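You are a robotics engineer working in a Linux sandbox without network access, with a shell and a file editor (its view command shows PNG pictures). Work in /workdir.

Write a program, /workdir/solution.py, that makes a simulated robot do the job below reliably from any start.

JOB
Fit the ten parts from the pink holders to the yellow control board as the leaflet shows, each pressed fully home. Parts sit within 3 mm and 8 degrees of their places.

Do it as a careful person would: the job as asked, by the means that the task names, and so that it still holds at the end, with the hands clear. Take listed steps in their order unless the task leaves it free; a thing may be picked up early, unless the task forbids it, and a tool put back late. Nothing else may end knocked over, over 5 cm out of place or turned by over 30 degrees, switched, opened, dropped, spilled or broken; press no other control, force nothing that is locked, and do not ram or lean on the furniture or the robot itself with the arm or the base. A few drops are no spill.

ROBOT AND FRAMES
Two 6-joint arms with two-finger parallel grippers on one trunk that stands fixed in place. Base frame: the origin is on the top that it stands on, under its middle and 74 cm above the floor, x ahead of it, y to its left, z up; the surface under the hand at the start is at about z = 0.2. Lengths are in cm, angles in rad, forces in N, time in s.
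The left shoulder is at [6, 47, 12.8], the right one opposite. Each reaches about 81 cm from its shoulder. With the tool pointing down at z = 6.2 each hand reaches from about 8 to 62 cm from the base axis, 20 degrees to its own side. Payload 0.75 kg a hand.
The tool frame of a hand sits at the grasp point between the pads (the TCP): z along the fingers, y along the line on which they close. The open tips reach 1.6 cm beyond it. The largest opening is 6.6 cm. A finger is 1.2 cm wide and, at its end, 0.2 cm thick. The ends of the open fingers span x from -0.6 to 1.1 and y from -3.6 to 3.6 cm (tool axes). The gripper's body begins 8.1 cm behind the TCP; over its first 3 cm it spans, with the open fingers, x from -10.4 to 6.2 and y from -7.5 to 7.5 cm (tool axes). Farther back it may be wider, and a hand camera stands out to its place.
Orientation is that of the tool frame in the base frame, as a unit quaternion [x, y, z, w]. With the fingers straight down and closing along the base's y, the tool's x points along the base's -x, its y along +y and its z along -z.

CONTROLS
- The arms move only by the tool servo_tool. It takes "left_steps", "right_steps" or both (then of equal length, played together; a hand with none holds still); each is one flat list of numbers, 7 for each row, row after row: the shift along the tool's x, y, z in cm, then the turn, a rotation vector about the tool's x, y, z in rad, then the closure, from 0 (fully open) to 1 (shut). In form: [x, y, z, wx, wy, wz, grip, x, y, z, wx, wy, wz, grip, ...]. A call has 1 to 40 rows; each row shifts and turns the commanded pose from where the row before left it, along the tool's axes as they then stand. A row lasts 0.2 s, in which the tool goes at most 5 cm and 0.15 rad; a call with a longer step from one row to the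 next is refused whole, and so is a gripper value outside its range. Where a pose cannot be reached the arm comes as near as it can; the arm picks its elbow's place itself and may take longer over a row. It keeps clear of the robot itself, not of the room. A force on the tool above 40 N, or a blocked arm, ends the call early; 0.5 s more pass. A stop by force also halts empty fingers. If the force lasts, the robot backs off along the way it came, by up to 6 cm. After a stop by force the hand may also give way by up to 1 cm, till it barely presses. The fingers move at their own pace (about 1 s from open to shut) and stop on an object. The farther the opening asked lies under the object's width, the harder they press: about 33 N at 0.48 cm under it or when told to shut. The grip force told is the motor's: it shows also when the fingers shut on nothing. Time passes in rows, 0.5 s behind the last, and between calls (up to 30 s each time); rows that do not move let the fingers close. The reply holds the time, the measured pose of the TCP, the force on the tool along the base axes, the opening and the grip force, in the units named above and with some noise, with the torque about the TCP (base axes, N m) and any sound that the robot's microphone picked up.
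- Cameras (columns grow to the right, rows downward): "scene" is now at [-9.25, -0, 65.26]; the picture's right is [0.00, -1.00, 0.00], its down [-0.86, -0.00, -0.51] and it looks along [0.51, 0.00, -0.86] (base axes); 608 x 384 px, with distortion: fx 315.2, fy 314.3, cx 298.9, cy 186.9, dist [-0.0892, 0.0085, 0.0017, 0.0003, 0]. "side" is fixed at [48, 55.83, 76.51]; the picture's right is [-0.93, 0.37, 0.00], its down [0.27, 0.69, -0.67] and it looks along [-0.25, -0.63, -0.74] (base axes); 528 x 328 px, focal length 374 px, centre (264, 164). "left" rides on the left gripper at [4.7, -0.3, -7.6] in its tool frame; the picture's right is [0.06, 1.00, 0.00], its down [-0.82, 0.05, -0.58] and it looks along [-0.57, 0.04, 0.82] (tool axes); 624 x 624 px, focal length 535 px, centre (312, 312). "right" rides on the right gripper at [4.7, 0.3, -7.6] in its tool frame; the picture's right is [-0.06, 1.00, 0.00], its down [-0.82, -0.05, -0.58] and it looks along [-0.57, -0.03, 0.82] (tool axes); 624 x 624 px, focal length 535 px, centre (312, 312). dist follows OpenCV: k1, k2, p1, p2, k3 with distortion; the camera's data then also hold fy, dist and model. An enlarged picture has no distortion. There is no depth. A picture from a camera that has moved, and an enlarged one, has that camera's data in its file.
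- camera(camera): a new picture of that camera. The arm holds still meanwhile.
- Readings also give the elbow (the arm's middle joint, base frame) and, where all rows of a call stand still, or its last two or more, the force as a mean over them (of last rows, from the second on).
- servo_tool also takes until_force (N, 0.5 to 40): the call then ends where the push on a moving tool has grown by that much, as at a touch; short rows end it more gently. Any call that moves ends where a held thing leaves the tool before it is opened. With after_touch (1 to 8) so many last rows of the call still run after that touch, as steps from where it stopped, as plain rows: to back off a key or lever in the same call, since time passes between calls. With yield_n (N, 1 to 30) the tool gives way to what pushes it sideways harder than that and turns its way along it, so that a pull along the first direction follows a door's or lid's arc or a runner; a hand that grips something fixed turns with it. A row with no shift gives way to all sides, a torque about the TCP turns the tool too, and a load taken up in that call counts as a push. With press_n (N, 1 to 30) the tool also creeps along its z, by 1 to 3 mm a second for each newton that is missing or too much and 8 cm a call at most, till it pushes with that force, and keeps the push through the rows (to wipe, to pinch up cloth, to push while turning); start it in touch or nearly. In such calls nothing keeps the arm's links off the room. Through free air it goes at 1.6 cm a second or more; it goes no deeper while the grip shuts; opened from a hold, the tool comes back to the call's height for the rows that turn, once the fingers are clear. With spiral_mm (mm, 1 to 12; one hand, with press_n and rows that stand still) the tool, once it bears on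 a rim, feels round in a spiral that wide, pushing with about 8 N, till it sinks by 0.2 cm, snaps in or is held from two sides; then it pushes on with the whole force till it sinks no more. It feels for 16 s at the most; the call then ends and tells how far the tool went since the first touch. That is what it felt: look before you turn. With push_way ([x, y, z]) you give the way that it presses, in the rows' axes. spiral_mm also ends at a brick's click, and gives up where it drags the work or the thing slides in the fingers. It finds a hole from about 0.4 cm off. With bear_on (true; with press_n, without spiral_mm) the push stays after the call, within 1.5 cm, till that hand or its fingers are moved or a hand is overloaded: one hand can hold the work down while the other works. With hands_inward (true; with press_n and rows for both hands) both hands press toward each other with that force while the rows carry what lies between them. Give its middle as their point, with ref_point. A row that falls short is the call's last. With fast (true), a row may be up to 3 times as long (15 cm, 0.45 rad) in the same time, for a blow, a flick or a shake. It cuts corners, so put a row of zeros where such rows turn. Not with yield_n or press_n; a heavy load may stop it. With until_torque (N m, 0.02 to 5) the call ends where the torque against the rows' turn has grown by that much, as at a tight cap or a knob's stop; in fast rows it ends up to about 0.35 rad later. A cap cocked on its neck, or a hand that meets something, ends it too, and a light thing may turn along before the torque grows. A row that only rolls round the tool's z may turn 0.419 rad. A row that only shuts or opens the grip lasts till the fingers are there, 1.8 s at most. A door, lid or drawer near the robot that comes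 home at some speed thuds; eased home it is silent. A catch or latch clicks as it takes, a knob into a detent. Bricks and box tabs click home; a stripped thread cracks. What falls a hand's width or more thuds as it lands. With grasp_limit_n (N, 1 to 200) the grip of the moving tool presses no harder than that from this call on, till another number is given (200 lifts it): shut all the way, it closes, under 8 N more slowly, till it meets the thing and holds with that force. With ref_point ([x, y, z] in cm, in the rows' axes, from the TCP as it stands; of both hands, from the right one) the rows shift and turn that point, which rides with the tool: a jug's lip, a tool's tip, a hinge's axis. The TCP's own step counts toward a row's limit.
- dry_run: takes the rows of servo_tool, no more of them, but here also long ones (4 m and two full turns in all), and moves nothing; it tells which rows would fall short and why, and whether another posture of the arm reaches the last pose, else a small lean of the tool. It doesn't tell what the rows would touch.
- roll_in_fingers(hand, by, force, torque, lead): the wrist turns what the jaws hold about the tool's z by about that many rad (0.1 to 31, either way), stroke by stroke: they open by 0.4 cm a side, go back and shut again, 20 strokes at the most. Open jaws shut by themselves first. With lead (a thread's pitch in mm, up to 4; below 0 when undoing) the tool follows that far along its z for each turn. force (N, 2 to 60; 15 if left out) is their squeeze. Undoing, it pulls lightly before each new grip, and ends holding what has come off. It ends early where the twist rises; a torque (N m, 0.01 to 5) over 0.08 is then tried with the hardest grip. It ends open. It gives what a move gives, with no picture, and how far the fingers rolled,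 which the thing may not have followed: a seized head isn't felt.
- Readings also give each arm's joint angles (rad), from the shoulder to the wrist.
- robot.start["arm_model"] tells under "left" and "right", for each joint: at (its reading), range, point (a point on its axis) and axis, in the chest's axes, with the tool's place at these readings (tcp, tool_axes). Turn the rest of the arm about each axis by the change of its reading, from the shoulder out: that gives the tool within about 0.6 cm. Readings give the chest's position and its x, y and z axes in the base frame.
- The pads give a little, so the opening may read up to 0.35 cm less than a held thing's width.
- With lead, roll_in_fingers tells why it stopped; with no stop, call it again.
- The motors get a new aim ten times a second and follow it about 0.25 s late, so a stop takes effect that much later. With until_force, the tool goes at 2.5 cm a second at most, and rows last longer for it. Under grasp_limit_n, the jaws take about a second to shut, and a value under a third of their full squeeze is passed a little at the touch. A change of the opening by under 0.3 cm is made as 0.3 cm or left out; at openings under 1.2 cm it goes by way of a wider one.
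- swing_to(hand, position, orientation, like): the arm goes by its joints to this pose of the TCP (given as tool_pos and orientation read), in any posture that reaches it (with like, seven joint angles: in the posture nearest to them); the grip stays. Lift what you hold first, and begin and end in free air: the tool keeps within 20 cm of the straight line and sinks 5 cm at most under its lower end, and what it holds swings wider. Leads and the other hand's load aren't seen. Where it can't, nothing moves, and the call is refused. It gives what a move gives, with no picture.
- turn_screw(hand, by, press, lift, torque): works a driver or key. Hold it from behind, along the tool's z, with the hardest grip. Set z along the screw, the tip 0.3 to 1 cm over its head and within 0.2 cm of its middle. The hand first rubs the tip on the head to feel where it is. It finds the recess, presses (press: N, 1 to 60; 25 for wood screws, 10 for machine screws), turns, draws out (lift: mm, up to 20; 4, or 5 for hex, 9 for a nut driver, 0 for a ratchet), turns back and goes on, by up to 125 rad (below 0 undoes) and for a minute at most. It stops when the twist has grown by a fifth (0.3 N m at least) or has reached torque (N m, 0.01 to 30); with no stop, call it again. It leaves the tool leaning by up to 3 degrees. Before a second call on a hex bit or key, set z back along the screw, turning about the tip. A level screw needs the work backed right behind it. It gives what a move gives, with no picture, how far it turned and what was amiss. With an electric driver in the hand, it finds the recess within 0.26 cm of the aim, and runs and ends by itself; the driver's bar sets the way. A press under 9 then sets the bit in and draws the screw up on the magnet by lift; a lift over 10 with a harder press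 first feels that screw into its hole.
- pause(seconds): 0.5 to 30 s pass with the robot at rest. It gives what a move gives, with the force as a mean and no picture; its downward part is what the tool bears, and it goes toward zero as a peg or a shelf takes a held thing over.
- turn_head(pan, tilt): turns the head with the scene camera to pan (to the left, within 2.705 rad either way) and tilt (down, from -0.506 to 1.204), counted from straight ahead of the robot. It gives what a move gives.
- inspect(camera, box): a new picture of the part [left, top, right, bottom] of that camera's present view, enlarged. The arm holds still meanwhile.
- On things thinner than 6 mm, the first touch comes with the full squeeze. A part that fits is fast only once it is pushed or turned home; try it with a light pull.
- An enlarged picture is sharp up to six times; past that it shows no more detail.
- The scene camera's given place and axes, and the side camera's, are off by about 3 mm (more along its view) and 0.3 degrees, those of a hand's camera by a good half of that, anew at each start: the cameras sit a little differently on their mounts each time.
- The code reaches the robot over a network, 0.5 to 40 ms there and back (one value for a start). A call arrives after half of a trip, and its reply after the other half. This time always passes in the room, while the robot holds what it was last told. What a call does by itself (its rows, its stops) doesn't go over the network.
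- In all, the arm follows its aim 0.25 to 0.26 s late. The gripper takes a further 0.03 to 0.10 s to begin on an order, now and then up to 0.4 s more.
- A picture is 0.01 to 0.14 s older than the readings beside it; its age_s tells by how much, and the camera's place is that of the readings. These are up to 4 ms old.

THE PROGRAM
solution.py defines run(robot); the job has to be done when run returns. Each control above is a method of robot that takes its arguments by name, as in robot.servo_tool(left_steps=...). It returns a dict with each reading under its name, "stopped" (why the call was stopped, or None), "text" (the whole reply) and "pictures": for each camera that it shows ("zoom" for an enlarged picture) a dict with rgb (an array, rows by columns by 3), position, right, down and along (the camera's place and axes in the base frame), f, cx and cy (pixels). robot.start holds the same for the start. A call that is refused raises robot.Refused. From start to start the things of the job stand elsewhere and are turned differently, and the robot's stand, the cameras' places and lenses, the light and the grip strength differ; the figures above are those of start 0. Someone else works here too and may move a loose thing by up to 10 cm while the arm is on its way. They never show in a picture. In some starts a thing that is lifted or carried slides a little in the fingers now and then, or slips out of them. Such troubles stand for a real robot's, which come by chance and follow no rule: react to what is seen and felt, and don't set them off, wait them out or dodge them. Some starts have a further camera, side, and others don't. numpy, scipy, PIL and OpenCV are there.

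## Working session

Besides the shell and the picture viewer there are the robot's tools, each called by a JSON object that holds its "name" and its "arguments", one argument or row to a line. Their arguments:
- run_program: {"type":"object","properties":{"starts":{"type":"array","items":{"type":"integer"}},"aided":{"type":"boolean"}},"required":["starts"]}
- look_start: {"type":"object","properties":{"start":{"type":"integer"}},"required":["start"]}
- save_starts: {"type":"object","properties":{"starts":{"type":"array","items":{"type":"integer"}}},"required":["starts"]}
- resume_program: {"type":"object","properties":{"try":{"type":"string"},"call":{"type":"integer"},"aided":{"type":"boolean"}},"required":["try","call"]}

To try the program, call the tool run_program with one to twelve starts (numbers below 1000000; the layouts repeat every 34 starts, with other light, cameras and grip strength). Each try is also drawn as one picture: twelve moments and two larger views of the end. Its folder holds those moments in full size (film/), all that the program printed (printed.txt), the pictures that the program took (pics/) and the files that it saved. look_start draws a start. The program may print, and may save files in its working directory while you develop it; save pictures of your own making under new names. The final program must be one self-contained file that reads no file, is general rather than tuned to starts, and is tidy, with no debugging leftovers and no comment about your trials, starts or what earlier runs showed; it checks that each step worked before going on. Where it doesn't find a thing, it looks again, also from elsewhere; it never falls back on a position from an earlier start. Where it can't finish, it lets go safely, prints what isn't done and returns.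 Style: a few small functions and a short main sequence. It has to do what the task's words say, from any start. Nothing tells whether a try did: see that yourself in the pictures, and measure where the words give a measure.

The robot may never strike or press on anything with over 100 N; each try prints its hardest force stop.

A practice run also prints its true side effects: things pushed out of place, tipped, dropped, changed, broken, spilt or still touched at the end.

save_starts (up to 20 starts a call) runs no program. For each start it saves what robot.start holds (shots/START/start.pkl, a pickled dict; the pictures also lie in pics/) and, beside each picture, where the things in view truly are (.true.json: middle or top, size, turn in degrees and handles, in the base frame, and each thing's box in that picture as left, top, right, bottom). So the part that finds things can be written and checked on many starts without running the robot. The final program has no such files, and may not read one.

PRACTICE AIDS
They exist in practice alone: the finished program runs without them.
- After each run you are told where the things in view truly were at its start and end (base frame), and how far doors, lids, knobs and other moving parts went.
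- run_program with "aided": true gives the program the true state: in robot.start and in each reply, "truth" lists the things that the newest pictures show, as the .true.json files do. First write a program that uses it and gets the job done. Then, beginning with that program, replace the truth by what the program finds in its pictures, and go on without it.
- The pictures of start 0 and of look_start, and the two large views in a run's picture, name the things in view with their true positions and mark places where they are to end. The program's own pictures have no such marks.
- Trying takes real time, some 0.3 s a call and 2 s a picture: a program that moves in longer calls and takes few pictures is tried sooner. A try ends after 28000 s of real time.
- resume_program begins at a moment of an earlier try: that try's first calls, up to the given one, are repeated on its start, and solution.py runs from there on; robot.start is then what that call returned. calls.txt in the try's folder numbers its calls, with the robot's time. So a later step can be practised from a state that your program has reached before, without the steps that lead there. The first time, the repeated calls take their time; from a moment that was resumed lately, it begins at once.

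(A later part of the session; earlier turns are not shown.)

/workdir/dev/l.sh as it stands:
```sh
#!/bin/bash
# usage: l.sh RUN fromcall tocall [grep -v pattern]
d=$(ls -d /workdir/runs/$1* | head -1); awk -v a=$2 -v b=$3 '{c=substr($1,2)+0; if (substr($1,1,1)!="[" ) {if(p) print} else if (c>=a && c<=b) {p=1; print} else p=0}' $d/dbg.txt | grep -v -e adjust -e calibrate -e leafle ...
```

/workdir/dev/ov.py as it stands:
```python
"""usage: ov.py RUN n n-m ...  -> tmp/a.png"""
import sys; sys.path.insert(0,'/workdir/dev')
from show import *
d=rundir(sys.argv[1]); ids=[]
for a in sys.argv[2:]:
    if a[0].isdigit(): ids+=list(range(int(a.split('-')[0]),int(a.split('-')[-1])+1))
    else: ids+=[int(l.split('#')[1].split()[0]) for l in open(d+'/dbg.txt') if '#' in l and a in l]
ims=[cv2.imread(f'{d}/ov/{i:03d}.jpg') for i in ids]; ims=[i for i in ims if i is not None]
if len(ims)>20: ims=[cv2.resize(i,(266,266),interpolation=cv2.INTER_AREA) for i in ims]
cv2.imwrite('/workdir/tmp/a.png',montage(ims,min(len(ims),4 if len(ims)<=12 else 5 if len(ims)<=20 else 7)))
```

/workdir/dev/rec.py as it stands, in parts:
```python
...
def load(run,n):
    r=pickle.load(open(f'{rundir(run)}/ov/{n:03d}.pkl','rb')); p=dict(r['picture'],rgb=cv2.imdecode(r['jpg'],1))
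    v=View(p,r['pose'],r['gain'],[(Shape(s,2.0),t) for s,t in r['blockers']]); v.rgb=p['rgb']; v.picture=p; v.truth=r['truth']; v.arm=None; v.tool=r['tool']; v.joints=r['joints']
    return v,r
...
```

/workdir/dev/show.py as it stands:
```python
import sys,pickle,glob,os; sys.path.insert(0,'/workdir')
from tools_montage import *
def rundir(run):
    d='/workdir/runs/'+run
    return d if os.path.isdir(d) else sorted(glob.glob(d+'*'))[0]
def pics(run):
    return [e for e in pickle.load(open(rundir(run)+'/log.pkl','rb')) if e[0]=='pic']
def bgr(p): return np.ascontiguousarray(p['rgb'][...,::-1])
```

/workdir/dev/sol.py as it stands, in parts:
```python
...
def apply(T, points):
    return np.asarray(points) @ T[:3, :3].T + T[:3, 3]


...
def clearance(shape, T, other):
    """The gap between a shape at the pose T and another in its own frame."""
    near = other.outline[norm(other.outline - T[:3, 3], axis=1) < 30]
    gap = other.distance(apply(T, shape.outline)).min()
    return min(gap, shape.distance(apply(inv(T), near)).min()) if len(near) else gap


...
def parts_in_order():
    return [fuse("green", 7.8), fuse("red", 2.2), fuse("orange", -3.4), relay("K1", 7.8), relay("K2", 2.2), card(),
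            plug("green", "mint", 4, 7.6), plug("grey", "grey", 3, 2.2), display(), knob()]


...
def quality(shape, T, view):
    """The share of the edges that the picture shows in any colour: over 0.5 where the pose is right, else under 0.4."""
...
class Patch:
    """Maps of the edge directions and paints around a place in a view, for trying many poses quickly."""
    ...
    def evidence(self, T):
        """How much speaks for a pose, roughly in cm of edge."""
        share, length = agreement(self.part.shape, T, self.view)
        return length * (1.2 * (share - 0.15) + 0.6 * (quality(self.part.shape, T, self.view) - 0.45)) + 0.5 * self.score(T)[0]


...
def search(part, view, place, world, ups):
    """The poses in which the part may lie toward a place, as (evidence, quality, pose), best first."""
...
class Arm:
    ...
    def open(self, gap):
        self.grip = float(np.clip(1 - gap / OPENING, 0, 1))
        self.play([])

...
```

```bash
cd /workdir && python3 dev/ov.py 033_start51 89-92 && cp tmp/a.png tmp/b.png && grep -a "orange" runs/033_start54/dbg.txt | grep -a sighting | cut -c1-190 | head -30; python3 dev/ov.py 033_start54 113 118-125 130 136 141; ls runs/033_start54/ov/chart* | head -5
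```

```text
[23 8s 44r6] #7 sighting orange fuse 1.39 0.47 [21.17 38.83  1.2 ] true [19.0, 3.8, 0.9] err [ 2.75 35.76 -0.29] yaw -158 tilt 93/70
[24 8s 48r7] #8 sighting orange fuse -0.01 0.46 [23.5 42.5  1.2] true [19.0, 3.8, 0.9] err [ 2.42 36.53 -0.33] yaw -61 tilt 98/70
[25 8s 51r7] #9 sighting orange fuse 3.78 0.60 [36.  -8.   1.2] true [19.0, 3.8, 0.9] err [ 16.4  -11.27  -0.29] yaw 35 tilt 93/70
[47 8s 157r26] #31 sighting orange fuse 3.27 0.62 [25.83 -6.67  1.2 ] true [19.0, 3.8, 0.9] err [ 6.92 -9.55  3.35] yaw -157 tilt 176/70
[48 8s 161r27] #32 sighting orange fuse 0.62 0.42 [29.67  2.67  1.2 ] true [19.0, 3.8, 0.9] err [12.22 -0.2   0.99] yaw 112 tilt 177/70
[49 8s 166r28] #33 sighting orange fuse 0.67 0.43 [25.33  2.17  1.2 ] true [19.0, 3.8, 0.9] err [ 7.17 -0.68  3.14] yaw -94 tilt 88/70
[50 8s 171r29] #34 sighting orange fuse 1.72 0.56 [25.83 -1.67  1.2 ] true [19.0, 3.8, 0.9] err [ 7.11 -4.24  3.1 ] yaw -41 tilt 93/70
[51 8s 174r30] #35 sighting orange fuse -6.30 0.24 [23.17 31.5   1.2 ] true [19.0, 3.8, 0.9] err [ 4.67 29.32  0.74] yaw -43 tilt 92/70
[215 249s 496r77] #87 sighting orange fuse 1.94 0.70 [25.5   5.17  1.2 ] true [19.0, 3.8, 0.9] err [7.25 1.32 3.36] yaw 21 tilt 176/70
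[298 372s 663r101] #110 sighting orange fuse 1.70 0.50 [25.67 -1.    1.2 ] true [19.0, 3.8, 0.9] err [ 7.18 -4.12  3.35] yaw -158 tilt 174/70
[299 372s 667r102] #111 sighting orange fuse 0.94 0.43 [29.33  2.67  1.2 ] true [19.0, 3.8, 0.9] err [12.2  -0.2   0.99] yaw -68 tilt 177/70
[300 372s 670r103] #112 sighting orange fuse -7.39 0.17 [23.17 31.5   1.2 ] true [19.0, 3.8, 0.9] err [ 3.93 26.88  0.76] yaw 130 tilt 89/70
[363 494s 841r136] #127 sighting orange fuse 1.02 0.53 [25.33  2.17  1.2 ] true [19.0, 3.8, 0.9] err [ 8.18 -3.06  0.74] yaw 67 tilt 91/70
[364 494s 845r137] #128 sighting orange fuse 0.72 0.52 [25.5   5.17  1.2 ] true [19.0, 3.8, 0.9] err [3.16 1.03 2.14] yaw -75 tilt 84/70
[526 776s 1249r211] #178 sighting orange fuse 1.43 0.26 [30.17 -7.17  1.2 ] true [19.0, 3.8, 0.9] err [ 12.57 -11.11   0.99] yaw -158 tilt 179/70
[606 893s 1404r234] #200 sighting orange fuse 0.06 0.00 [29.83  2.5   1.2 ] true [19.0, 3.8, 0.9] err [11.87  0.49 -0.27] yaw 106 tilt 90/70
[670 976s 1516r248] #219 sighting orange fuse 3.84 0.62 [36.5  -8.33  1.2 ] true [19.0, 3.8, 0.9] err [ 16.37 -11.28  -0.27] yaw 35 tilt 90/70
[674 976s 1526r252] #223 sighting orange fuse 0.46 0.00 [30.  -8.5  1.2] true [19.0, 3.8, 0.9] err [ 13.08 -11.41  -0.27] yaw 22 tilt 90/70
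[812 1183s 1777r292] #261 sighting orange fuse 0.75 0.52 [25.67  2.17  1.2 ] true [19.0, 3.8, 0.9] err [ 8.18 -3.04  0.74] yaw 58 tilt 91/70
[813 1183s 1780r293] #262 sighting orange fuse 0.36 0.40 [29.5   2.67  1.2 ] true [19.0, 3.8, 0.9] err [12.38 -0.11  0.99] yaw -63 tilt 178/70
[903 1322s 1986r322] #285 sighting orange fuse 1.88 0.62 [26.   -2.67  1.2 ] true [19.0, 3.8, 0.9] err [ 7.85 -5.31  3.13] yaw 169 tilt 88/70
[1061 1528s 2222r357] #331 sighting orange fuse 0.81 0.00 [30.   -8.83  1.2 ] true [19.0, 3.8, 0.9] err [ 13.06 -14.58   1.  ] yaw -86 tilt 180/70
[1062 1528s 2224r357] #332 sighting orange fuse 2.08 0.47 [25.67 -2.5   1.2 ] true [19.0, 3.8, 0.9] err [ 6.93 -7.63  3.12] yaw -61 tilt 90/70
[1063 1528s 2226r358] #333 sighting orange fuse 0.18 0.00 [ 25.   -10.67   1.2 ] true [19.0, 3.8, 0.9] err [  5.96 -15.98  -0.27] yaw -70 tilt 90/70
runs/033_start54/ov/chart0080.jpg
runs/033_start54/ov/chart0118.jpg
runs/033_start54/ov/chart0216.jpg
runs/033_start54/ov/chart0300.jpg
runs/033_start54/ov/chart0314.jpg
```

View /workdir/tmp/a.png

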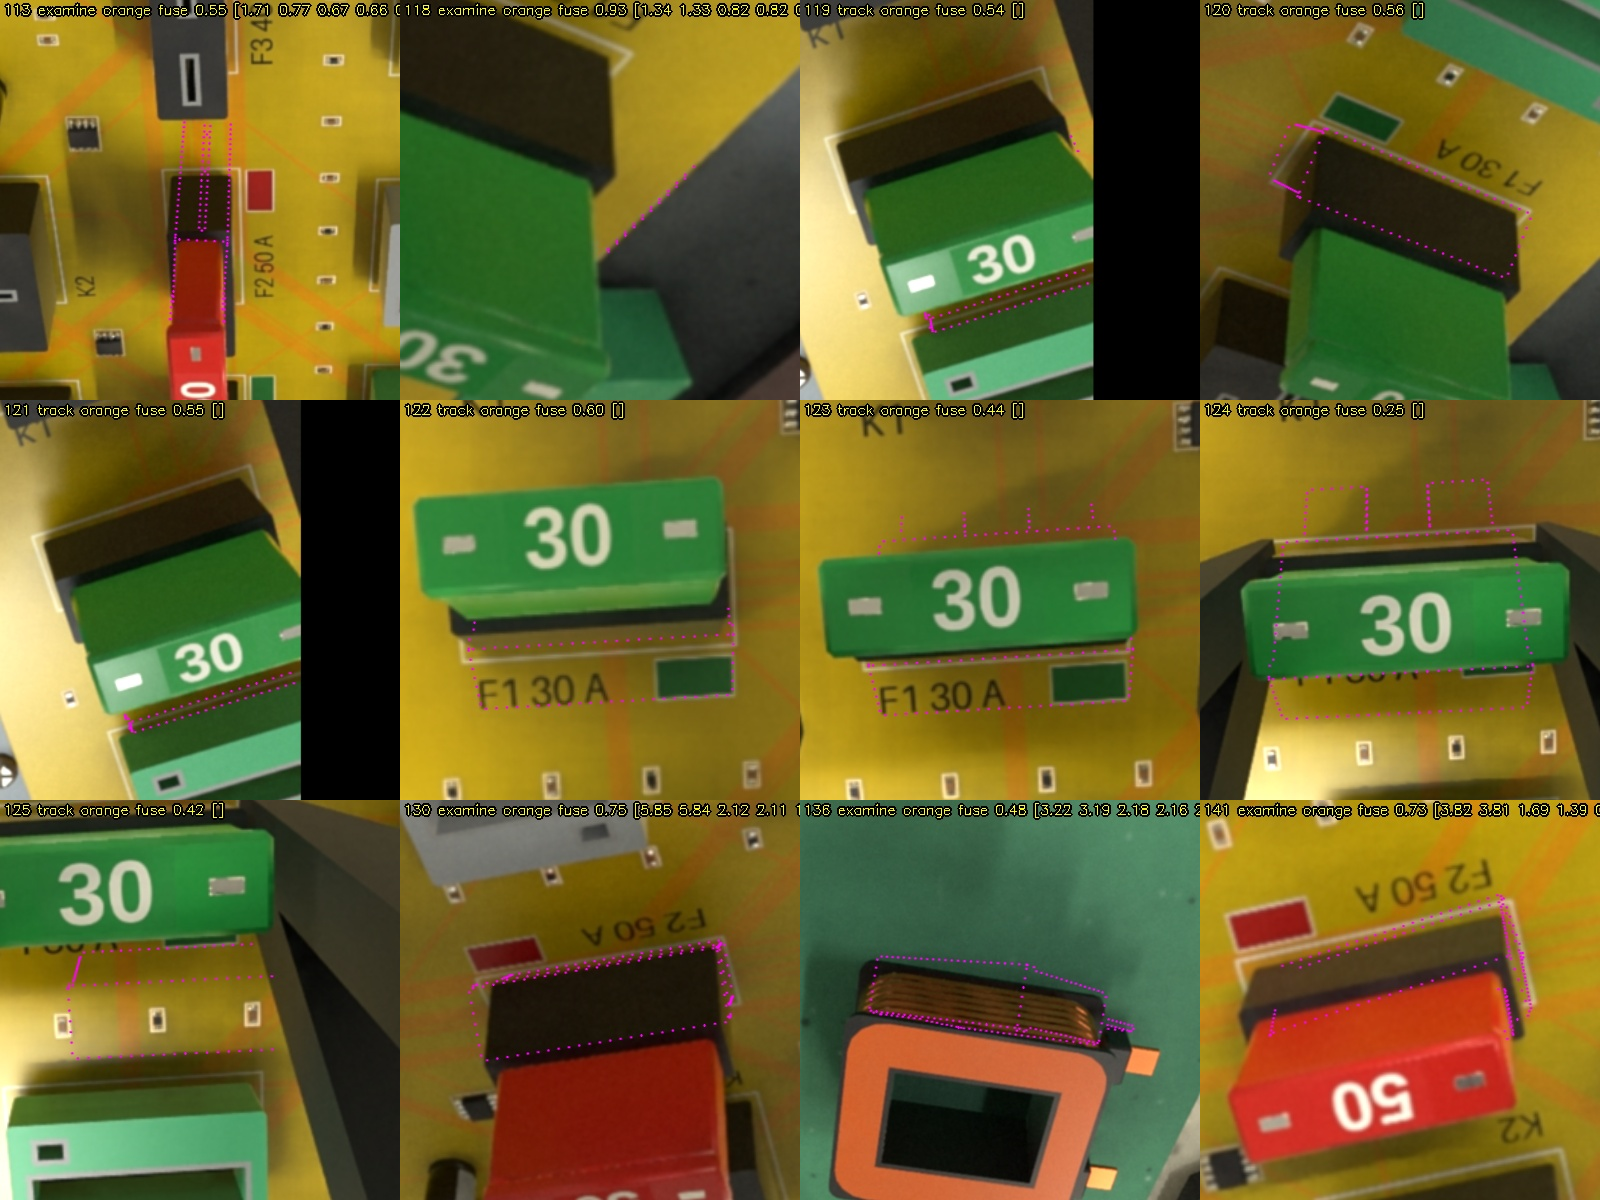

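View /workdir/tmp/b.png

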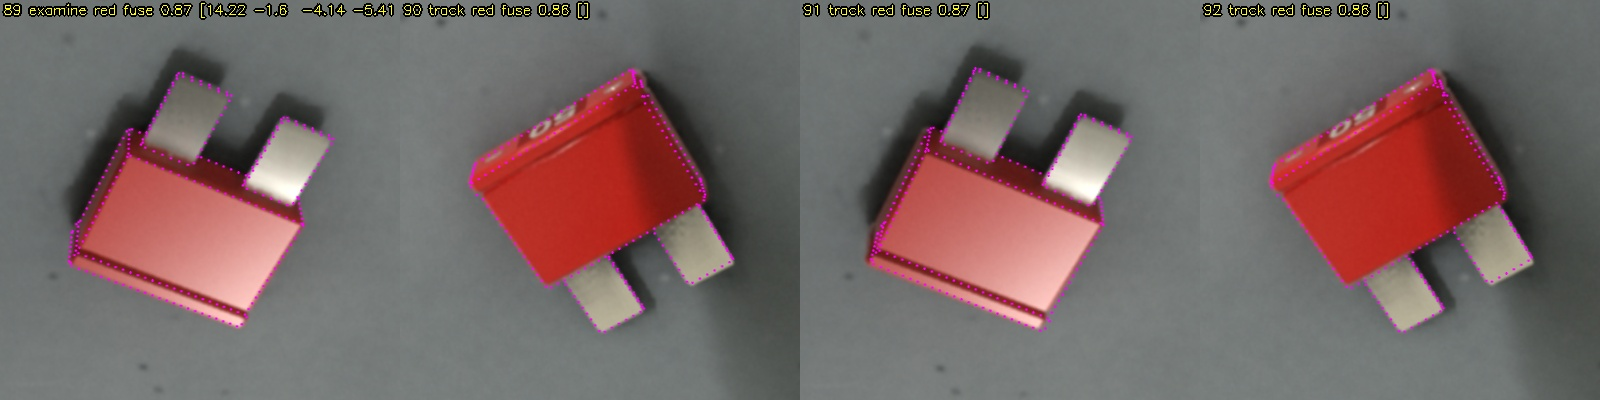

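```bash
cd /workdir && python3 - <<'E'
import cv2
a=cv2.imread('runs/033_start54/ov/chart0080.jpg'); b=cv2.imread('runs/033_start54/ov/chart0300.jpg')
import numpy as np
cv2.imwrite('tmp/a.png',cv2.resize(np.vstack([a,b]),None,fx=2,fy=2,interpolation=cv2.INTER_CUBIC))
E
ls runs/033_start54/pics | head -8; cat dev/off.py dev/t_survey.py
```

```text
000_left.json
000_left.png
000_right.json
000_right.png
000_scene.json
000_scene.png
000_side.json
000_side.png
"""offline cell from tiles.pkl"""
import sys,time,glob,pickle; sys.path.insert(0,'/workdir/dev')
import dbg; dbg.SAVE=False; dbg.ON=False
from show import montage
from sol import *
import sol
def unpack(p): return dict(p,rgb=cv2.imdecode(p['jpg'],1))
def paths():
    ps={}
    for p in sorted(glob.glob('/workdir/runs/*/tiles.pkl')+glob.glob('/workdir/data/*/tiles.pkl')): ps[int(p.split('_start')[1].split('/')[0])]=p
    return ps
def offline(start):
    log=pickle.load(open(paths()[start],'rb'))
    class R: start=log['start']
    cell=Cell(R,parts_in_order()); cell.reply=log['reply']
    cell.board,cell.correction,cell.gain,cell.overview=log['board'],log['correction'],log['gain'],log['overview']
    def mk(p):
        p=unpack(p); v=View(p,cell.correction@camera_pose(p),cell.gain); v.picture=p; v.rgb=p['rgb']; v.truth=log['truth']; v.arm=None; v.id=0; return v
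    tiles=[mk(p) for p in log['tiles']]; fine=[mk(p) for p in log['fine']]
    cell.photograph=lambda: tiles
    def view(target,zoom):
        import copy
        v=copy.copy(max(fine+tiles,key=lambda v:min(np.min(np.minimum(v.pixels(target),v.size-v.pixels(target)))/v.scale(target),3.5)+v.f/1000))
        v.blockers=[]; return v
    cell.view=view; cell.truth=log['truth']; cell.tiles=tiles; cell.rebuild()
    return cell
def truths(cell,part): return [np.array(t['centre'])+[.25,.1,-.15] for t in cell.truth if dbg.KEY[part.name] in t['name'] and t['centre'][1]<31]
from off import *
dbg.say=lambda *a:None; dbg.stock=lambda *a:None
for s in ([int(a) for a in sys.argv[1:]] or paths()):
    cell=offline(s); t0=time.process_time(); cell.survey(); out=[]
    pickle.dump({p.name:T for p,T in cell.loose.items()},open(f'/workdir/tmp/loose{s}.pkl','wb'))
    for part in cell.parts:
        ts=truths(cell,part); mine=[x for x in cell.sightings if x.part is part]
        err=lambda T:min([norm(apply(T,part.middle)-t) for t in ts]+[99])
        right=[x for x in mine if err(x.pose)<1]; wrong=[x for x in mine if err(x.pose)>1.5]
        ok=part in cell.loose and err(cell.loose[part])<1
        if not ok or right[0].quality<.62 or (wrong and wrong[0].evidence>right[0].evidence-3): out.append(f"{'' if ok else 'BAD ' if part in cell.loose else 'NONE '}{part.name[:9]} "+' vs '.join(f"{x[0].evidence:.1f}/{x[0].quality:.2f}" if x else '-' for x in (right,wrong)))
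    print(s,f'{time.process_time()-t0:.0f}s',len(cell.sightings),'; '.join(out),flush=True)
```

View /workdir/tmp/a.png

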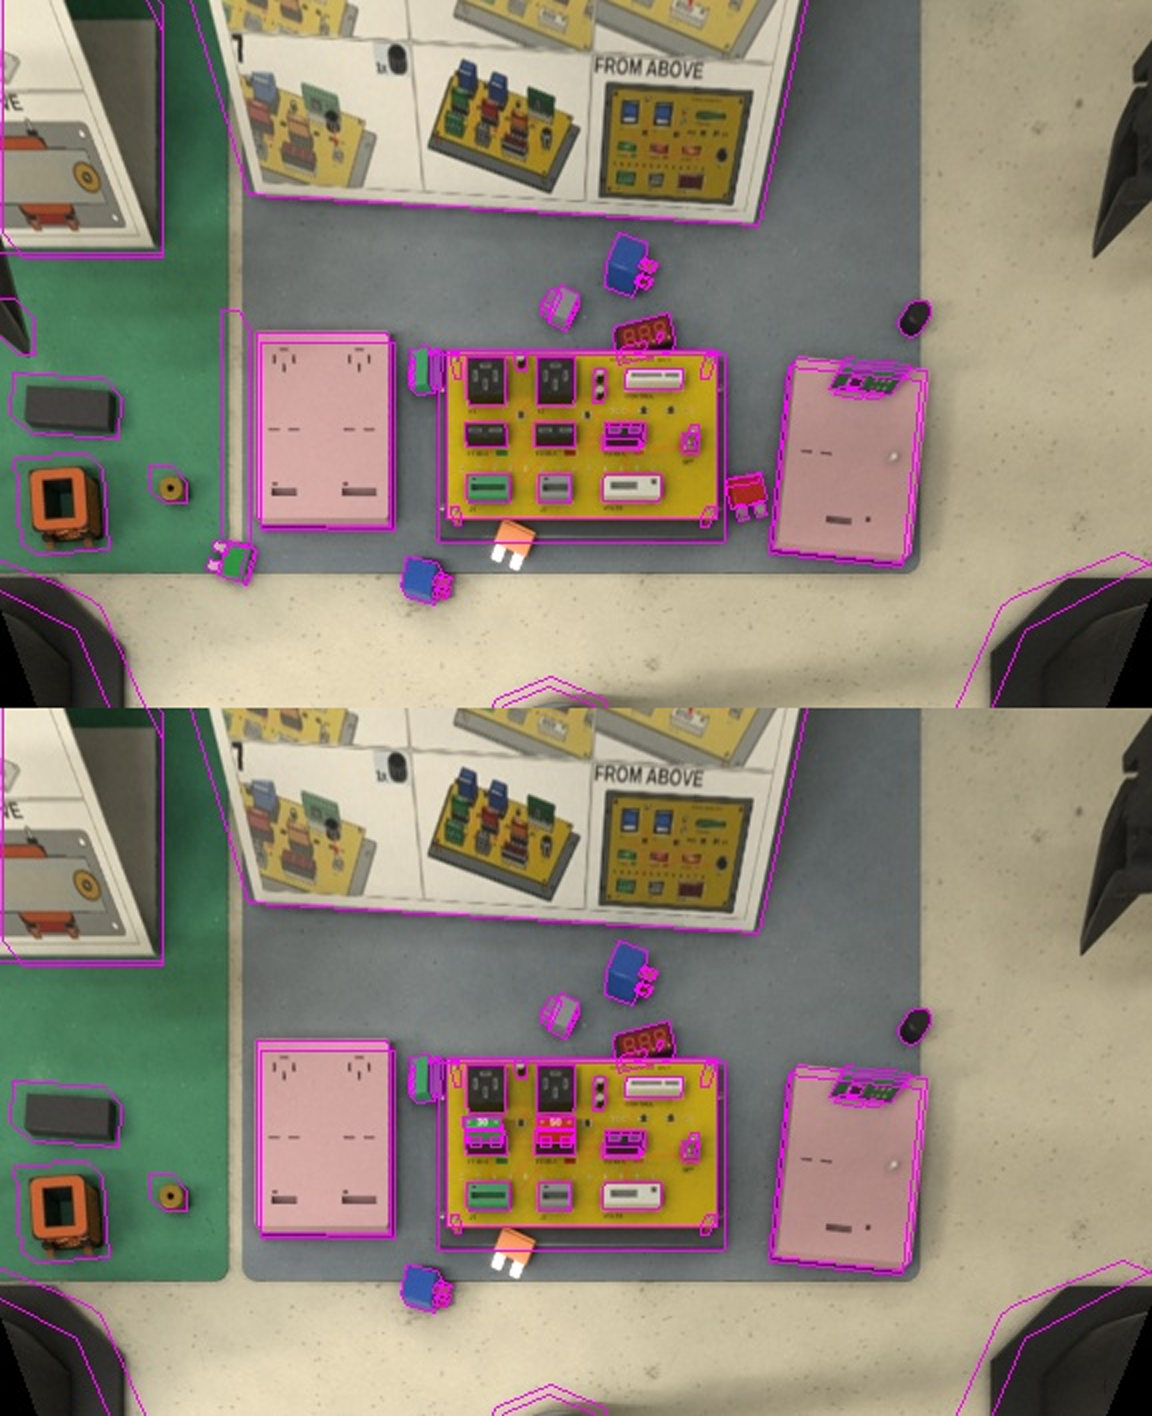

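```bash
cd /workdir && mkdir -p data && for s in 46 47 48 49 50 51 52 53 54 55 56 57; do mkdir -p data/d_start$s; cp runs/033_start$s/tiles.pkl data/d_start$s/; done; cat dev/rec.py; cat > dev/t_exam.py <<'E'
from rec import *
import glob,re,sys
by={p.name:p for p in parts_in_order()}
rows=[]
for d in sorted(glob.glob('/workdir/runs/'+sys.argv[1]+'*')):
    L=[l for l in open(d+'/dbg.txt',errors='ignore') if '#' in l]
    for i,l in enumerate(L):
        m=re.search(r'#(\d+) examine (.*?) \d',l)
        if not m or ' track ' not in L[i+3]: continue
        n=int(m[1]); part=by[m[2]]; out=[]
        for k in (2,3):
            v,r=load(d.split('/')[-1],n+k); T=r['T'][0]
            out+=[Patch(part,v,apply(T,part.middle),0.4).evidence(T),quality(part.shape,T,v)]
        w=v.blockers[-1][0]
        err=re.search(r'err \[(.*?)\]',L[i+3]); err=norm(np.array(err[1].split(),float)) if err else 99
        rows.append((err>1.5,min(out[0],out[2])+0*out[0],d[-2:],n,part.name,np.round(out,2),round(clearance(part.shape,T,w),2),round(apply(T,part.shape.corners)[:,2].min(),2)))
import pickle; pickle.dump(rows,open('/workdir/tmp/exam.pkl','wb'))
for false in (True,False):
    r=sorted([x for x in rows if x[0]==false],key=lambda x:x[5][0]+x[5][2])
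    print('FALSE' if false else 'TRUE',len(r))
    for x in (r[-8:] if false else r[:14]): print(' ',*x[2:])
print('most buried true',sorted([(x[6],x[2],x[3],x[4]) for x in rows if not x[0]])[:8])
E
cd dev && python3 t_exam.py 033
```

```text
import sys; sys.path.insert(0,'/workdir/dev')
import dbg; dbg.SAVE=False
from show import *
from sol import *
import sol
def load(run,n):
    r=pickle.load(open(f'{rundir(run)}/ov/{n:03d}.pkl','rb')); p=dict(r['picture'],rgb=cv2.imdecode(r['jpg'],1))
    v=View(p,r['pose'],r['gain'],[(Shape(s,2.0),t) for s,t in r['blockers']]); v.rgb=p['rgb']; v.picture=p; v.truth=r['truth']; v.arm=None; v.tool=r['tool']; v.joints=r['joints']
    return v,r
def ids(run,word):
    return [int(l.split('#')[1].split()[0]) for l in open(rundir(run)+'/dbg.txt') if '#' in l and word in l]
def overlay(view,things,S=400,gain=1.15,margin=.62,label=''):
    shape,T=things[0]; u=view.pixels(apply(T,shape.corners)); lo,hi=u.min(0),u.max(0)
    c=(lo+hi)/2; half=max((hi-lo).max()*margin,30)
    if half>330: c,half=view.size/2,max(view.size)/2
    k=S/2/half; M=np.array([[k,0,S/2-k*c[0]],[0,k,S/2-k*c[1]]])
    img=cv2.warpAffine(np.clip(view.image[...,::-1]*gain,0,255).astype('u1'),M,(S,S),flags=cv2.INTER_LINEAR)
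    for (shape,T),col in zip(things,((255,0,255),(255,255,0),(0,255,255))):
        for p in view.pixels(apply(T,visible_edges(shape,T,view)[0]))@M[:,:2].T+M[:,2]: cv2.circle(img,tuple(np.round(p*8).astype(int)),5,col,-1,cv2.LINE_AA,3)
    cv2.putText(img,label,(3,14),0,.45,(0,0,0),3); cv2.putText(img,label,(3,14),0,.45,(0,255,255),1)
    return img
def save(ims,cols=4,name='a'): cv2.imwrite(f'/workdir/tmp/{name}.png',montage(ims,min(cols,len(ims))))
FALSE 12
  54 113 orange fuse [0. 0. 0. 0.] -0.19 0.2
  51 193 red fuse [-0.65  0.43  1.09  0.5 ] -0.44 3.06
  54 136 orange fuse [ 3.01  0.64 -2.34  0.38] -1.2 0.41
  54 118 orange fuse [0.73 0.56 0.81 0.55] -0.52 2.08
  54 141 orange fuse [0.49 0.1  1.93 0.5 ] -0.32 2.27
  51 123 red fuse [1.5  0.66 1.62 0.87] -0.58 0.09
  51 153 red fuse [1.24 0.64 3.64 0.67] -0.53 0.03
  50 254 knob [13.1   0.83 -4.92  0.13] 4.29 -0.03
TRUE 147
  57 119 relay K1 [8.05 0.59 2.29 0.44] -0.34 -0.04
  55 271 knob [8.37 0.84 6.46 0.79] 0.68 0.03
  51 393 knob [11.27  0.84  8.04  0.78] 2.18 0.01
  48 245 grey plug [11.1   0.73  8.21  0.65] 4.6 0.02
  50 260 knob [ 9.31  0.92 10.75  0.82] 6.94 0.04
  50 269 knob [ 9.66  0.92 10.76  0.86] 4.98 -0.27
  51 399 knob [ 8.62  0.69 11.8   0.83] 2.17 -0.02
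  51 385 knob [12.13  0.84  8.91  0.68] 2.17 0.01
  48 237 grey plug [11.56  0.61  9.81  0.76] 0.7 0.07
  55 161 controller card [10.31  0.6  11.27  0.73] -0.75 0.48
  48 338 knob [13.12  0.85  8.57  0.94] 4.96 -0.22
  50 277 knob [ 9.23  0.94 12.87  0.9 ] 5.51 -0.14
  48 329 knob [12.78  0.87  9.78  0.94] 4.74 -0.31
  48 320 knob [12.26  0.88 10.41  0.79] 3.42 -0.13
most buried true [(np.float32(-0.75), '47', 185, 'controller card'), (np.float32(-0.75), '51', 272, 'controller card'), (np.float32(-0.75), '55', 161, 'controller card'), (np.float32(-0.74), '48', 176, 'controller card'), (np.float32(-0.74), '50', 162, 'controller card'), (np.float32(-0.74), '52', 178, 'controller card'), (np.float32(-0.74), '53', 192, 'controller card'), (np.float32(-0.73), '46', 195, 'controller card')]
```

```bash
cd /workdir && grep -a -n "SETBACK\|stopped in" runs/033_start{46,53,56,57,48}/dbg.txt | cut -c10-150; W=170 dev/l.sh 033_start46 800 900 | grep -v "seat\|two " | head -70
```

```text
start46/dbg.txt:615:[868 1099s 1623r217] SETBACK the grey plug does not go in
start46/dbg.txt:737:[1029 1257s 1842r238] SETBACK the grey plug does not go in
start46/dbg.txt:865:[1185 1411s 2063r258] SETBACK the grey plug does not go in
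start53/dbg.txt:607:[860 1124s 1689r232] SETBACK the grey plug does not go in
start53/dbg.txt:752:[1045 1350s 2002r265] REPLY right stopped in row 4 (right hand): the force on the tool passed its limit at 41 N (the read
start56/dbg.txt:207:[314 401s 649r91] SETBACK the left arm met something
start56/dbg.txt:471:[705 932s 1343r193] SETBACK the green plug has to be taken anew from the table
start57/dbg.txt:261:[380 504s 761r103] SETBACK the relay K1 is not where it seemed to be
start57/dbg.txt:278:[397 530s 820r121] SETBACK the relay K1 is not where it seemed to be
start57/dbg.txt:289:[411 558s 861r133] SETBACK the relay K1 is not where it seemed to be
start57/dbg.txt:302:[426 605s 939r150] SETBACK the relay K1 is not where it seemed to be
start57/dbg.txt:591:[835 1127s 1678r255] SETBACK the green plug does not go in
start57/dbg.txt:659:[932 1288s 1935r302] SETBACK missed the grey plug
start48/dbg.txt:82:[120 138s 308r45] SETBACK the green fuse has to be taken anew from the table
start48/dbg.txt:442:[625 899s 1393r201] SETBACK lost sight of the green plug
start48/dbg.txt:466:[658 962s 1500r223] SETBACK the green plug has to be taken anew from the table
start48/dbg.txt:544:[768 1150s 1740r269] SETBACK the grey plug has to be taken anew from the table
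start48/dbg.txt:566:[802 1240s 1910r305] SETBACK the grey plug has to be taken anew from the table
start48/dbg.txt:588:[834 1321s 2028r338] SETBACK the grey plug has to be taken anew from the table
start48/dbg.txt:688:[990 1582s 2322r390] SETBACK no clear way for the right arm
start48/dbg.txt:760:[1090 1778s 2544r460] SETBACK the knob has to be taken anew from the table
start48/dbg.txt:783:[1122 1868s 2656r515] SETBACK the knob has to be taken anew from the table
802 MEASURE 0.77 0 0.40 [0. -0.01 0.01 0. 0. 0. ] off [-0.1 0.1 -0.11] [1.14 1.03 -0.26]
802 DIVE2 0.11
805 MEASURE 0.76 0 0.40 [-0.03 0.04 -0. -0.03 -0.02 0.01] off [0.09 -0.28 0.7 ] [-1.96 -1.73 -0.69]
811 MEASURE 0.76 0 0.40 [0.03 -0.03 -0.01 0.02 0.01 -0. ] off [-0.09 0.11 -0.04] [0.62 1. 0.22]
811 DIVE [0.07 0. ] 0 [-0.03 0.04 0.02] 0.04 [-1.2, -2.2, 13.3]
814 MEASURE 0.74 0 0.39 [0. -0.01 0.01 0.01 0.01 -0. ] off [-0.1 0.1 -0.08] [1.1 1.26 0.32]
814 DIVE2 0.08
817 MEASURE 0.75 0 0.40 [0.01 -0.01 -0.01 0.01 -0. -0. ] off [-0.12 0.11 -0.07] [-1.09 0.43 0.11]
829 MEASURE 0.74 0 0.39 [0.01 -0. -0.01 0. 0. -0. ] off [-0.13 0.07 -0.04] [-0. -0.01 -0.1 ]
829 DIVE [-0.07 0. ] 2 [-0.05 -0.01 -0.13] 0.04 [-1.0, -1.4, 9.2]
832 MEASURE 0.78 0 0.40 [-0.04 0.04 0.02 -0.02 -0.01 0. ] off [-0.15 -0.21 0.54] [-1.67 -0.8 -0.38]
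841 MEASURE 0.77 0 0.40 [0.02 -0.02 -0. 0.01 0.01 -0. ] off [-0.09 0.15 0. ] [0.34 0.34 0.28]
841 DIVE [0. 0.07] 1 [-0.04 -0.01 -0.02] -0.00 [-0.6, -2.6, 12.3]
844 MEASURE 0.77 0 0.41 [0. -0. -0.01 -0. -0. 0. ] off [-0.04 -0.28 0.54] [-1.17 0.05 -0.38]
853 MEASURE 0.77 0 0.40 [-0.03 0.01 -0.02 -0.01 -0.02 -0. ] off [0. -0.16 0.11] [-1.37 -0.89 0.21]
853 DIVE [0. -0.07] 1 [-0.01 -0.04 0.04] -0.11 [-2.9, -2.9, 12.4]
856 MEASURE 0.80 0 0.40 [0.01 -0. 0.03 0.01 0.01 -0. ] off [-0.05 -0.22 0.58] [-0.48 0.81 -0.21]
868 MEASURE 0.75 0 0.40 [0.02 -0.02 -0.01 0.01 0.01 -0. ] off [-0.1 0.11 -0. ] [0.73 0.33 0.26]
868 DIVE [0 0] 2 [0.03 0.04 0.14] 0.00 [3.4, 6.9, 5.8]
868 SETBACK the grey plug does not go in
874 PUT DOWN grey plug [15.23 -0.18 3.58] [-0. 0. -1.] [-0.04 0.05 1. ]
887 stock {'display': (43.3, -20.1, 1.1), 'grey plug': (14.9, 0.0, 1.5), 'knob': (46.5, -31.7, 1.0)} [] 5
887 CK part7_887 call 882
887 plans [('left', 2.3), ('right', 1.0)]
890 #296 examine grey plug 0.84 [19.27 9.13 8.83 7.42 7.31] true [14.8, 0.1, 1.3] err [0.38 -0.22 -0.06] yaw 1 tilt 2/0
892 #297 track grey plug 0.81 [-8.04] true [14.8, 0.1, 1.3] err [0.21 -0. 0.02] yaw 0 tilt 1/0
892 #298 track grey plug 0.88 [-15.38] true [14.8, 0.1, 1.3] err [0.37 -0.22 -0.07] yaw 1 tilt 1/0
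892 #299 track grey plug 0.82 [-15.38] true [14.8, 0.1, 1.3] err [0.23 -0.04 -0.04] yaw 0 tilt 2/0
892 plans [('left', 2.2), ('right', 1.0)]
892 pick right 1.05 2.25 3.60 [0.01 0. -1. ] [0.24 0. 1.7 ]
897 #300 track grey plug 0.86 [-25.58] true [14.8, 0.1, 1.3] err [0.19 -0.2 -0.11] yaw 1 tilt 2/0
899 #301 track grey plug 0.87 [-33.46] true [14.8, 0.1, 1.3] err [0.19 -0.23 -0.06] yaw 0 tilt 1/0
```

```bash
cd /workdir && for s in 46 53 57; do python3 dev/ins.py 033_start$s | cut -c1-230 | grep -i "plug"; done; cat dev/ins.py; W=170 dev/l.sh 033_start46 868 868; python3 dev/ov.py 033_start46 284-295
```

```text
645 green plug 0.69 | left 3.95 3.00 3.70 > 1.00 1.40 | 0.03/2 0.06/1 (0.26) | tilt 1/1 1/0 | ['0.06 0.89:22T'] 
744 grey plug 0.69 | left 3.06 2.25 3.60 > 1.79 1.40 | 0.09/2 (0.13) -0.04/1 0.06/3 (0.11) 0.04/0 (0.08) 0.04/2 -0.00/1 -0.11/1 0.00/2 | tilt 1/2 1/2 1/1 | []  the grey plug does not go in
908 grey plug 0.74 | right 1.05 2.25 3.60  | 0.06/3 (0.10) 0.06/0 (0.09) 0.04/1 0.07/2 (0.08) 0.06/1 (0.08) -0.02/0 0.09/2 (0.12) 0.00/0 | tilt 1/1 1/1 1/1 | []  the grey plug does not go in
1064 grey plug 0.71 | right 1.01 2.25 3.60  | 0.05/0 (0.12) 0.06/0 (0.11) 0.07/1 (0.12) 0.05/1 (0.10) 0.07/2 (0.12) 0.04/0 (0.10) -0.02/2 0.08/1 (0.12) | tilt 0/1 0/1 0/1 | []  the grey plug does not go in
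1223 grey plug 0.71 | right 0.53 2.25 3.60  | 0.00/2 0.10/0 (0.15) 0.10/2 (0.17) | tilt 1/2 0/2 1/2 | ['0.06 0.85:36T'] 
659 green plug 0.67 | left 5.67 2.50 3.90 > 2.06 3.00 | 0.09/2 (0.35) | tilt 3/2 | ['0.06 0.87:17T'] 
736 grey plug 0.71 | left 6.33 2.50 3.90 > 1.58 2.25 | 0.02/1 -0.04/4 -0.01/0 0.04/1 0.09/2 (0.13) -0.01/1 -0.02/2 -0.01/3 | tilt 1/2 2/2 1/1 | []  the grey plug does not go in
897 grey plug 0.68 | left 1.01 2.25 3.60  | -0.02/1 0.07/1 (0.24) | tilt 2/1 0/1 | ['0.08 0.86:22T'] 
717 green plug 0.71 | left 5.64 2.50 3.90 > 1.36 3.00 | 0.01/3 0.07/1 (0.13) -0.07/4 0.01/2 0.02/0 -0.04/1 0.04/0 0.00/1 | tilt 0/0 1/0 1/1 | []  the green plug does not go in
875 green plug 0.67 | left 1.08 3.00 4.40  | 0.08/2 (0.23) | tilt 1/1 | ['0.07 0.89:27T'] 
983 grey plug 0.73 | left 6.16 2.50 3.90 > 2.27 2.25 | 0.13/2 (0.35) | tilt 2/0 | ['0.06 0.81:17T'] 
"""one line per insertion"""
import sys,re,glob
for pat in sys.argv[1:]:
  for d in sorted(glob.glob(f'/workdir/runs/{pat}*')):
    print('==',d.split('/')[-1]); cur=None; last=None; pick=''
    for l in open(d+'/dbg.txt'):
        l=re.sub(r' +',' ',l.replace('[ ','[')).strip(); call=l.split()[0][1:] if l else ''
        if ' two ' in l: last=l
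        if '] pick ' in l: pick=l.split('] pick ')[1].split('[')[0]
        if '] meeting ' in l: pick+='> '+' '.join(l.split('] meeting ')[1].split()[:2])
        if 'CK hover' in l: cur=dict(call=call,dives=[],tilt=[],push=[],st=[])
        if cur is None: continue
        if '] DIVE ' in l:
            m=re.search(r'DIVE \[.*?\] (\d) \[.*?\] (\S+)',l); cur['dives'].append(m.group(2)+'/'+m.group(1)); 
            cur['name']=last.split(' two ')[1].split(' true')[0]; 
            if 'tilt' in last: cur['tilt'].append(last.split('tilt ')[1])
        if 'DIVE2' in l: cur['dives'].append('('+l.split()[-1]+')')
        if '] push ' in l and l.endswith(('True','False')): cur['push']=l.split('] push ')[1].split()[0]+l.split()[-1][0]
        if 'STANDING' in l and not (cur['st'] and call==cur.get('sc')): cur['sc']=call; cur['st'].append(' '.join(l.split('STANDING ')[1].split('[')[0].split()[-2:])+':'+str(cur['push']))
        if 'SETBACK' in l or 'CK part' in l:
            print(cur['call'],cur.get('name'),'|',pick,'|',' '.join(cur['dives']),'| tilt',' '.join(cur['tilt'][:3]),'|',cur['st'],l.split('SETBACK')[1] if 'SETBACK' in l else ''); cur=None
    if cur: print(cur['call'],cur.get('name'),'|',pick,'|',' '.join(cur['dives']),'| tilt',' '.join(cur['tilt'][:3]),'|',cur['st'])
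868 #293 two grey plug 0.82 true [27.5, -4.7, 4.9] err [0.24 0.01 -0.09] yaw -2 tilt 1/2
868 #294 two grey plug 0.69 true [27.5, -4.7, 4.9] err [0.24 0.01 -0.09] yaw -2 tilt 1/2
868 MEASURE 0.75 0 0.40 [0.02 -0.02 -0.01 0.01 0.01 -0. ] off [-0.1 0.11 -0. ] [0.73 0.33 0.26]
868 DIVE [0 0] 2 [0.03 0.04 0.14] 0.00 [3.4, 6.9, 5.8]
868 SETBACK the grey plug does not go in
```

View /workdir/tmp/a.png

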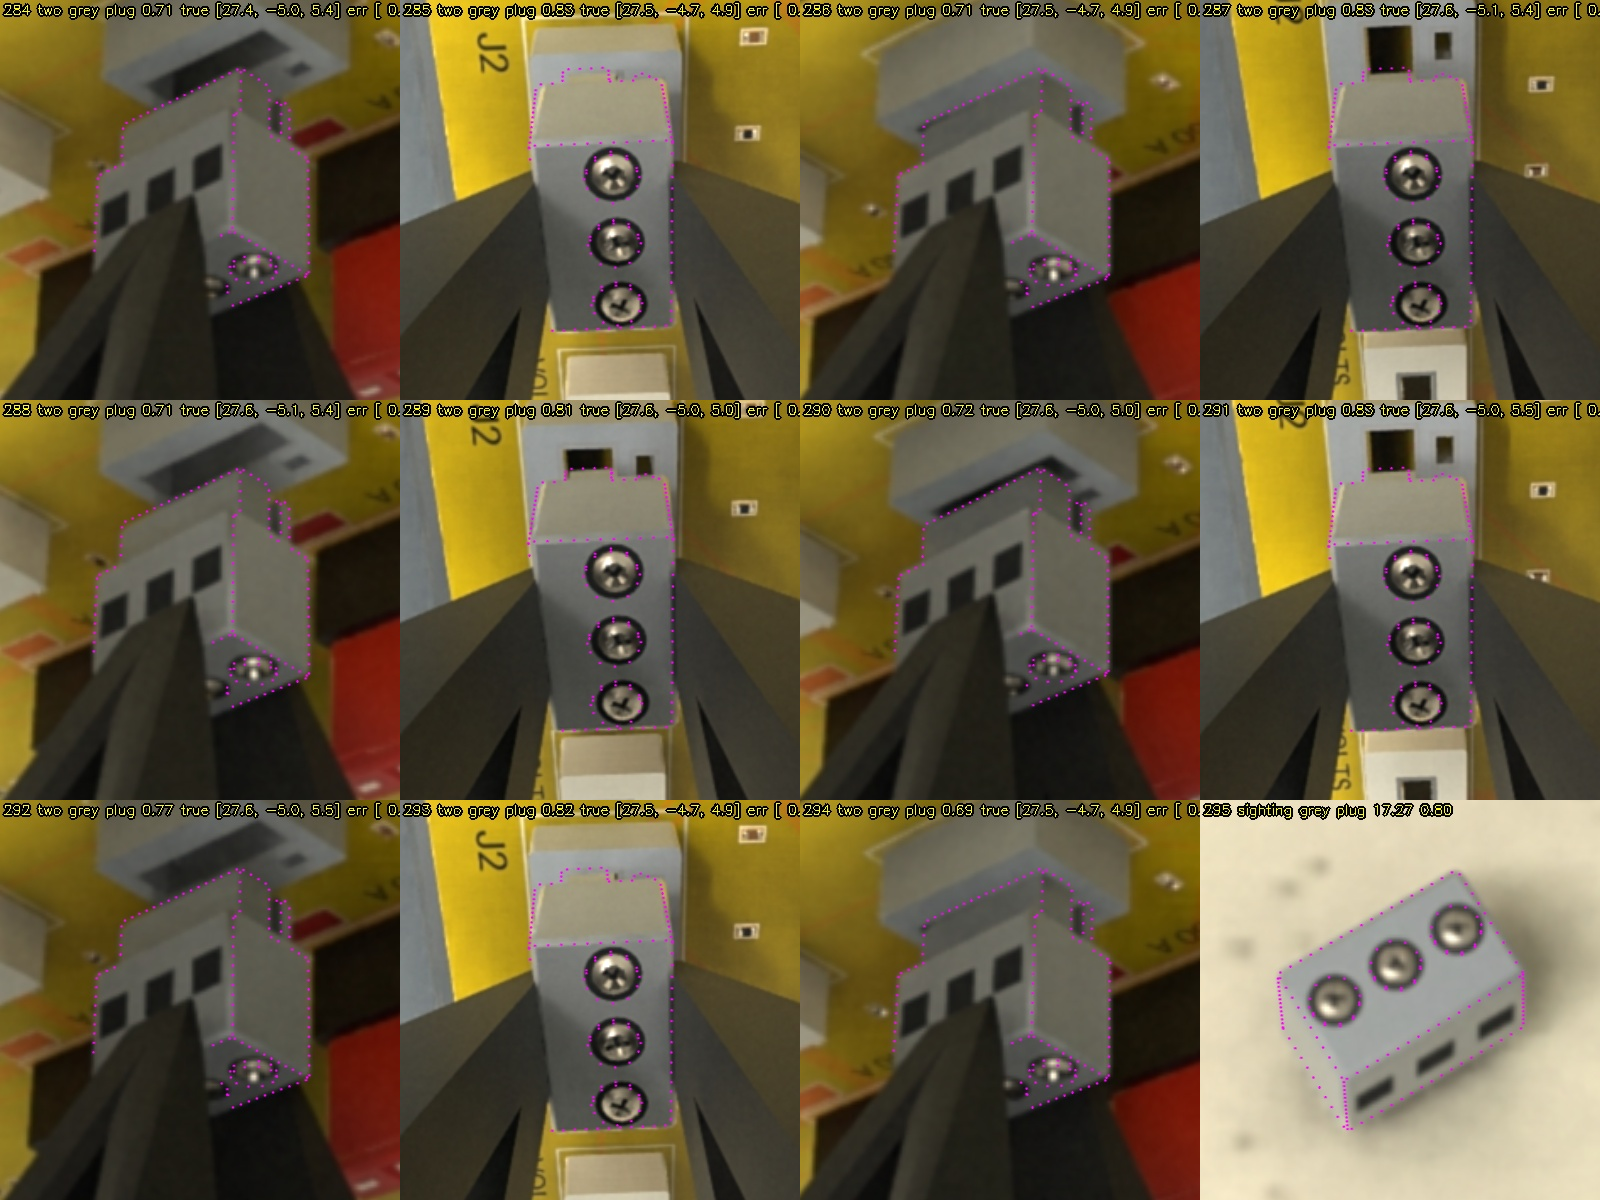

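```bash
cd /workdir && python3 dev/ins.py 033 > tmp/ins033.txt; for p in "fuse" "relay" "card" "plug" "display" "knob"; do echo "== $p"; grep "$p" tmp/ins033.txt | awk -F'|' '{printf "%s%s;", $3, $5}' | sed "s/\/[0-9]//g; s/ 0\.[0-9]*:/:/g; s/['\[\]]//g; s/  */ /g; s/0\././g" | tr -d "'[]" | fold -w 4000; echo; done
```

```text
== fuse
 .31 .01:27T ; .34 .34:36F, -.01:28T ; .34 .01:27T ; .33 .05:32T ; .19 (.66) .00:27T ; .38 .04:32T ; .29 .03:27T ; .18 (.72) .00:27T ; -.05 .34 .02:32T ; .46 -.01:27T ; -.02 .38 .00:27T ; .02 .20 (.69) .36:36F, -.01:28T ; .16 (.70) .02:27T ; .37 -.01:27T ; .06 (.62) -.00:27T ; .20 (.70) .01:22T ; .34 .02:27T ; -.02 .07 (.63) .01:32T ; .09 (.66) .40:36F, -.01:28T ; .35 .01:27T ; .16 (.67) .07:36F, -.01:35F ; .22 (.70) .02:27T ; .17 (.68) .03:32T ; -.02 .15 (.69) .04:27T ; .26 .02:27T ; .16 (.63) -.00:32T ; .17 (.66) .02:27T ; .15 (.63) .02:32T ; .01 .19 (.71) .01:27T ; .27 .04:32T ; .32 .00:27T ; .10 (.65) .02:27T ; .21 (.65) .43:36F, -.02:28T ; .16 (.60) .04:36T ;
== relay
 .37 .02:27T ; .38 .00:27T ; .17 (.54) .02:27T ; .14 (.60) .01:22T ; .37 .02:32T ; .15 (.56) -.02:32T ; .30 .02:27T ; .19 (.59) -.01:27T ; .07 (.53) .02:27T ; .20 (.58) .01:22T ; .29 .02:22T ; .23 (.63) .01:22T ; .09 (.56) .02:22T ; .32 .01:32T ; .25 (.68) .02:22T ; .37 .03:27T ; .09 (.51) .04:27T ; .25 .02:27T ; .23 (.66) .04:17T ; .19 (.58) -.01:27T ; .24 (.65) -.01:22T ; .26 -.00:27T ; .24 (.56) .01:32T ; .24 (.51) .00:27T ;
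== card
 .21 (.41) -.00:17T ; .07 (.41) -.01:17T ; .23 (.45) -.01:17T ; .06 (.38) -.03:17T ; .15 (.44) -.03:17T ; .19 (.42) .20:17T, -.02:35F ; .21 (.38) -.02:22T ; .21 (.62) -.05:17T ; .07 (.33) -.03:22T ; .21 (.82) -.06:36F, -.03:35F ; .03 .09 (.09) .09 (.35) -.05:22T ; .20 (.42) .01:17T ;
== plug
 .03 .06 (.26) .06:22T ; .09 (.13) -.04 .06 (.11) .04 (.08) .04 -.00 -.11 .00 the grey plug does not go in; .06 (.10) .06 (.09) .04 .07 (.08) .06 (.08) -.02 .09 (.12) .00 the grey plug does not go in; .05 (.12) .06 (.11) .07 (.12) .05 (.10) .07 (.12) .04 (.10) -.02 .08 (.12) the grey plug does not go in; .00 .10 (.15) .10 (.17) .06:36T ; .02 .06 (.30) .11:22T ; .12 (.34) .08:22T ; .14 (.26) .07:27T ; .09 (.63) .04:36F, .04:35F ; .07 (.28) .06:22T ; -.02 .13 (.30) .08:22T ; .08 (.26) .07:27T ; .07 (.23) .08:27T ; .10 (.24) .08:27T ; -.04 .01 .02 -.04 .06 (.32) .05:22T ; .13 (.35) .07:22T ; .26 .07:17T ; .09 (.35) .06:17T ; .02 -.04 -.01 .04 .09 (.13) -.01 -.02 -.01 the grey plug does not go in; -.02 .07 (.24) .08:22T ; -.06 .10 (.15) .06:32T ; .20 (.30) .08:22T ; .14 (.27) .07:27T ; .01 .02 .01 .08 (.33) .07:22T ; .08 (.31) .09:22T ; .10 (.14) .04 (.16) .06:32T ; .01 .07 (.13) -.07 .01 .02 -.04 .04 .00 the green plug does not go in; .08 (.23) .07:27T ; .13 (.35) .06:17T ;
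== display
 .08 (.19) -.04:36F, -.02:35F ; .25 (.39) .23:36F, -.02:28T ; .20 (.21) .06:32T ; .06 (.06) .12 (.14) .07 (.25) .05:22T ; -.05 .12 (.30) .07:22T ; .19 (.51) .23:32F, -.02:28T ; .16 (.28) -.02:27T ; .18 (.23) .20 (.24) .22 (.24) .18 (.20) .18 (.20) .16 (.24) .35:36F, -.01:28T ; .01 -.02 -.03 .09 (.23) .03:32T ; .09 (.12) .10 (.25) .01:27T ; .22 (.51) .01:17T ; .08 (.22) -.02:32T ;
== knob
 .62 -.01:22T; .49 .01:22T; -.02 .61 .00:27T; .76 .00:27T; .54 .00:22T; -.01 .61 -.01:32T; .49 -.01:22T; .78 .00:22T; .46 -.00:22T; .63 -.01:22T; .67 .01:32T; .54 .00:27T;
```

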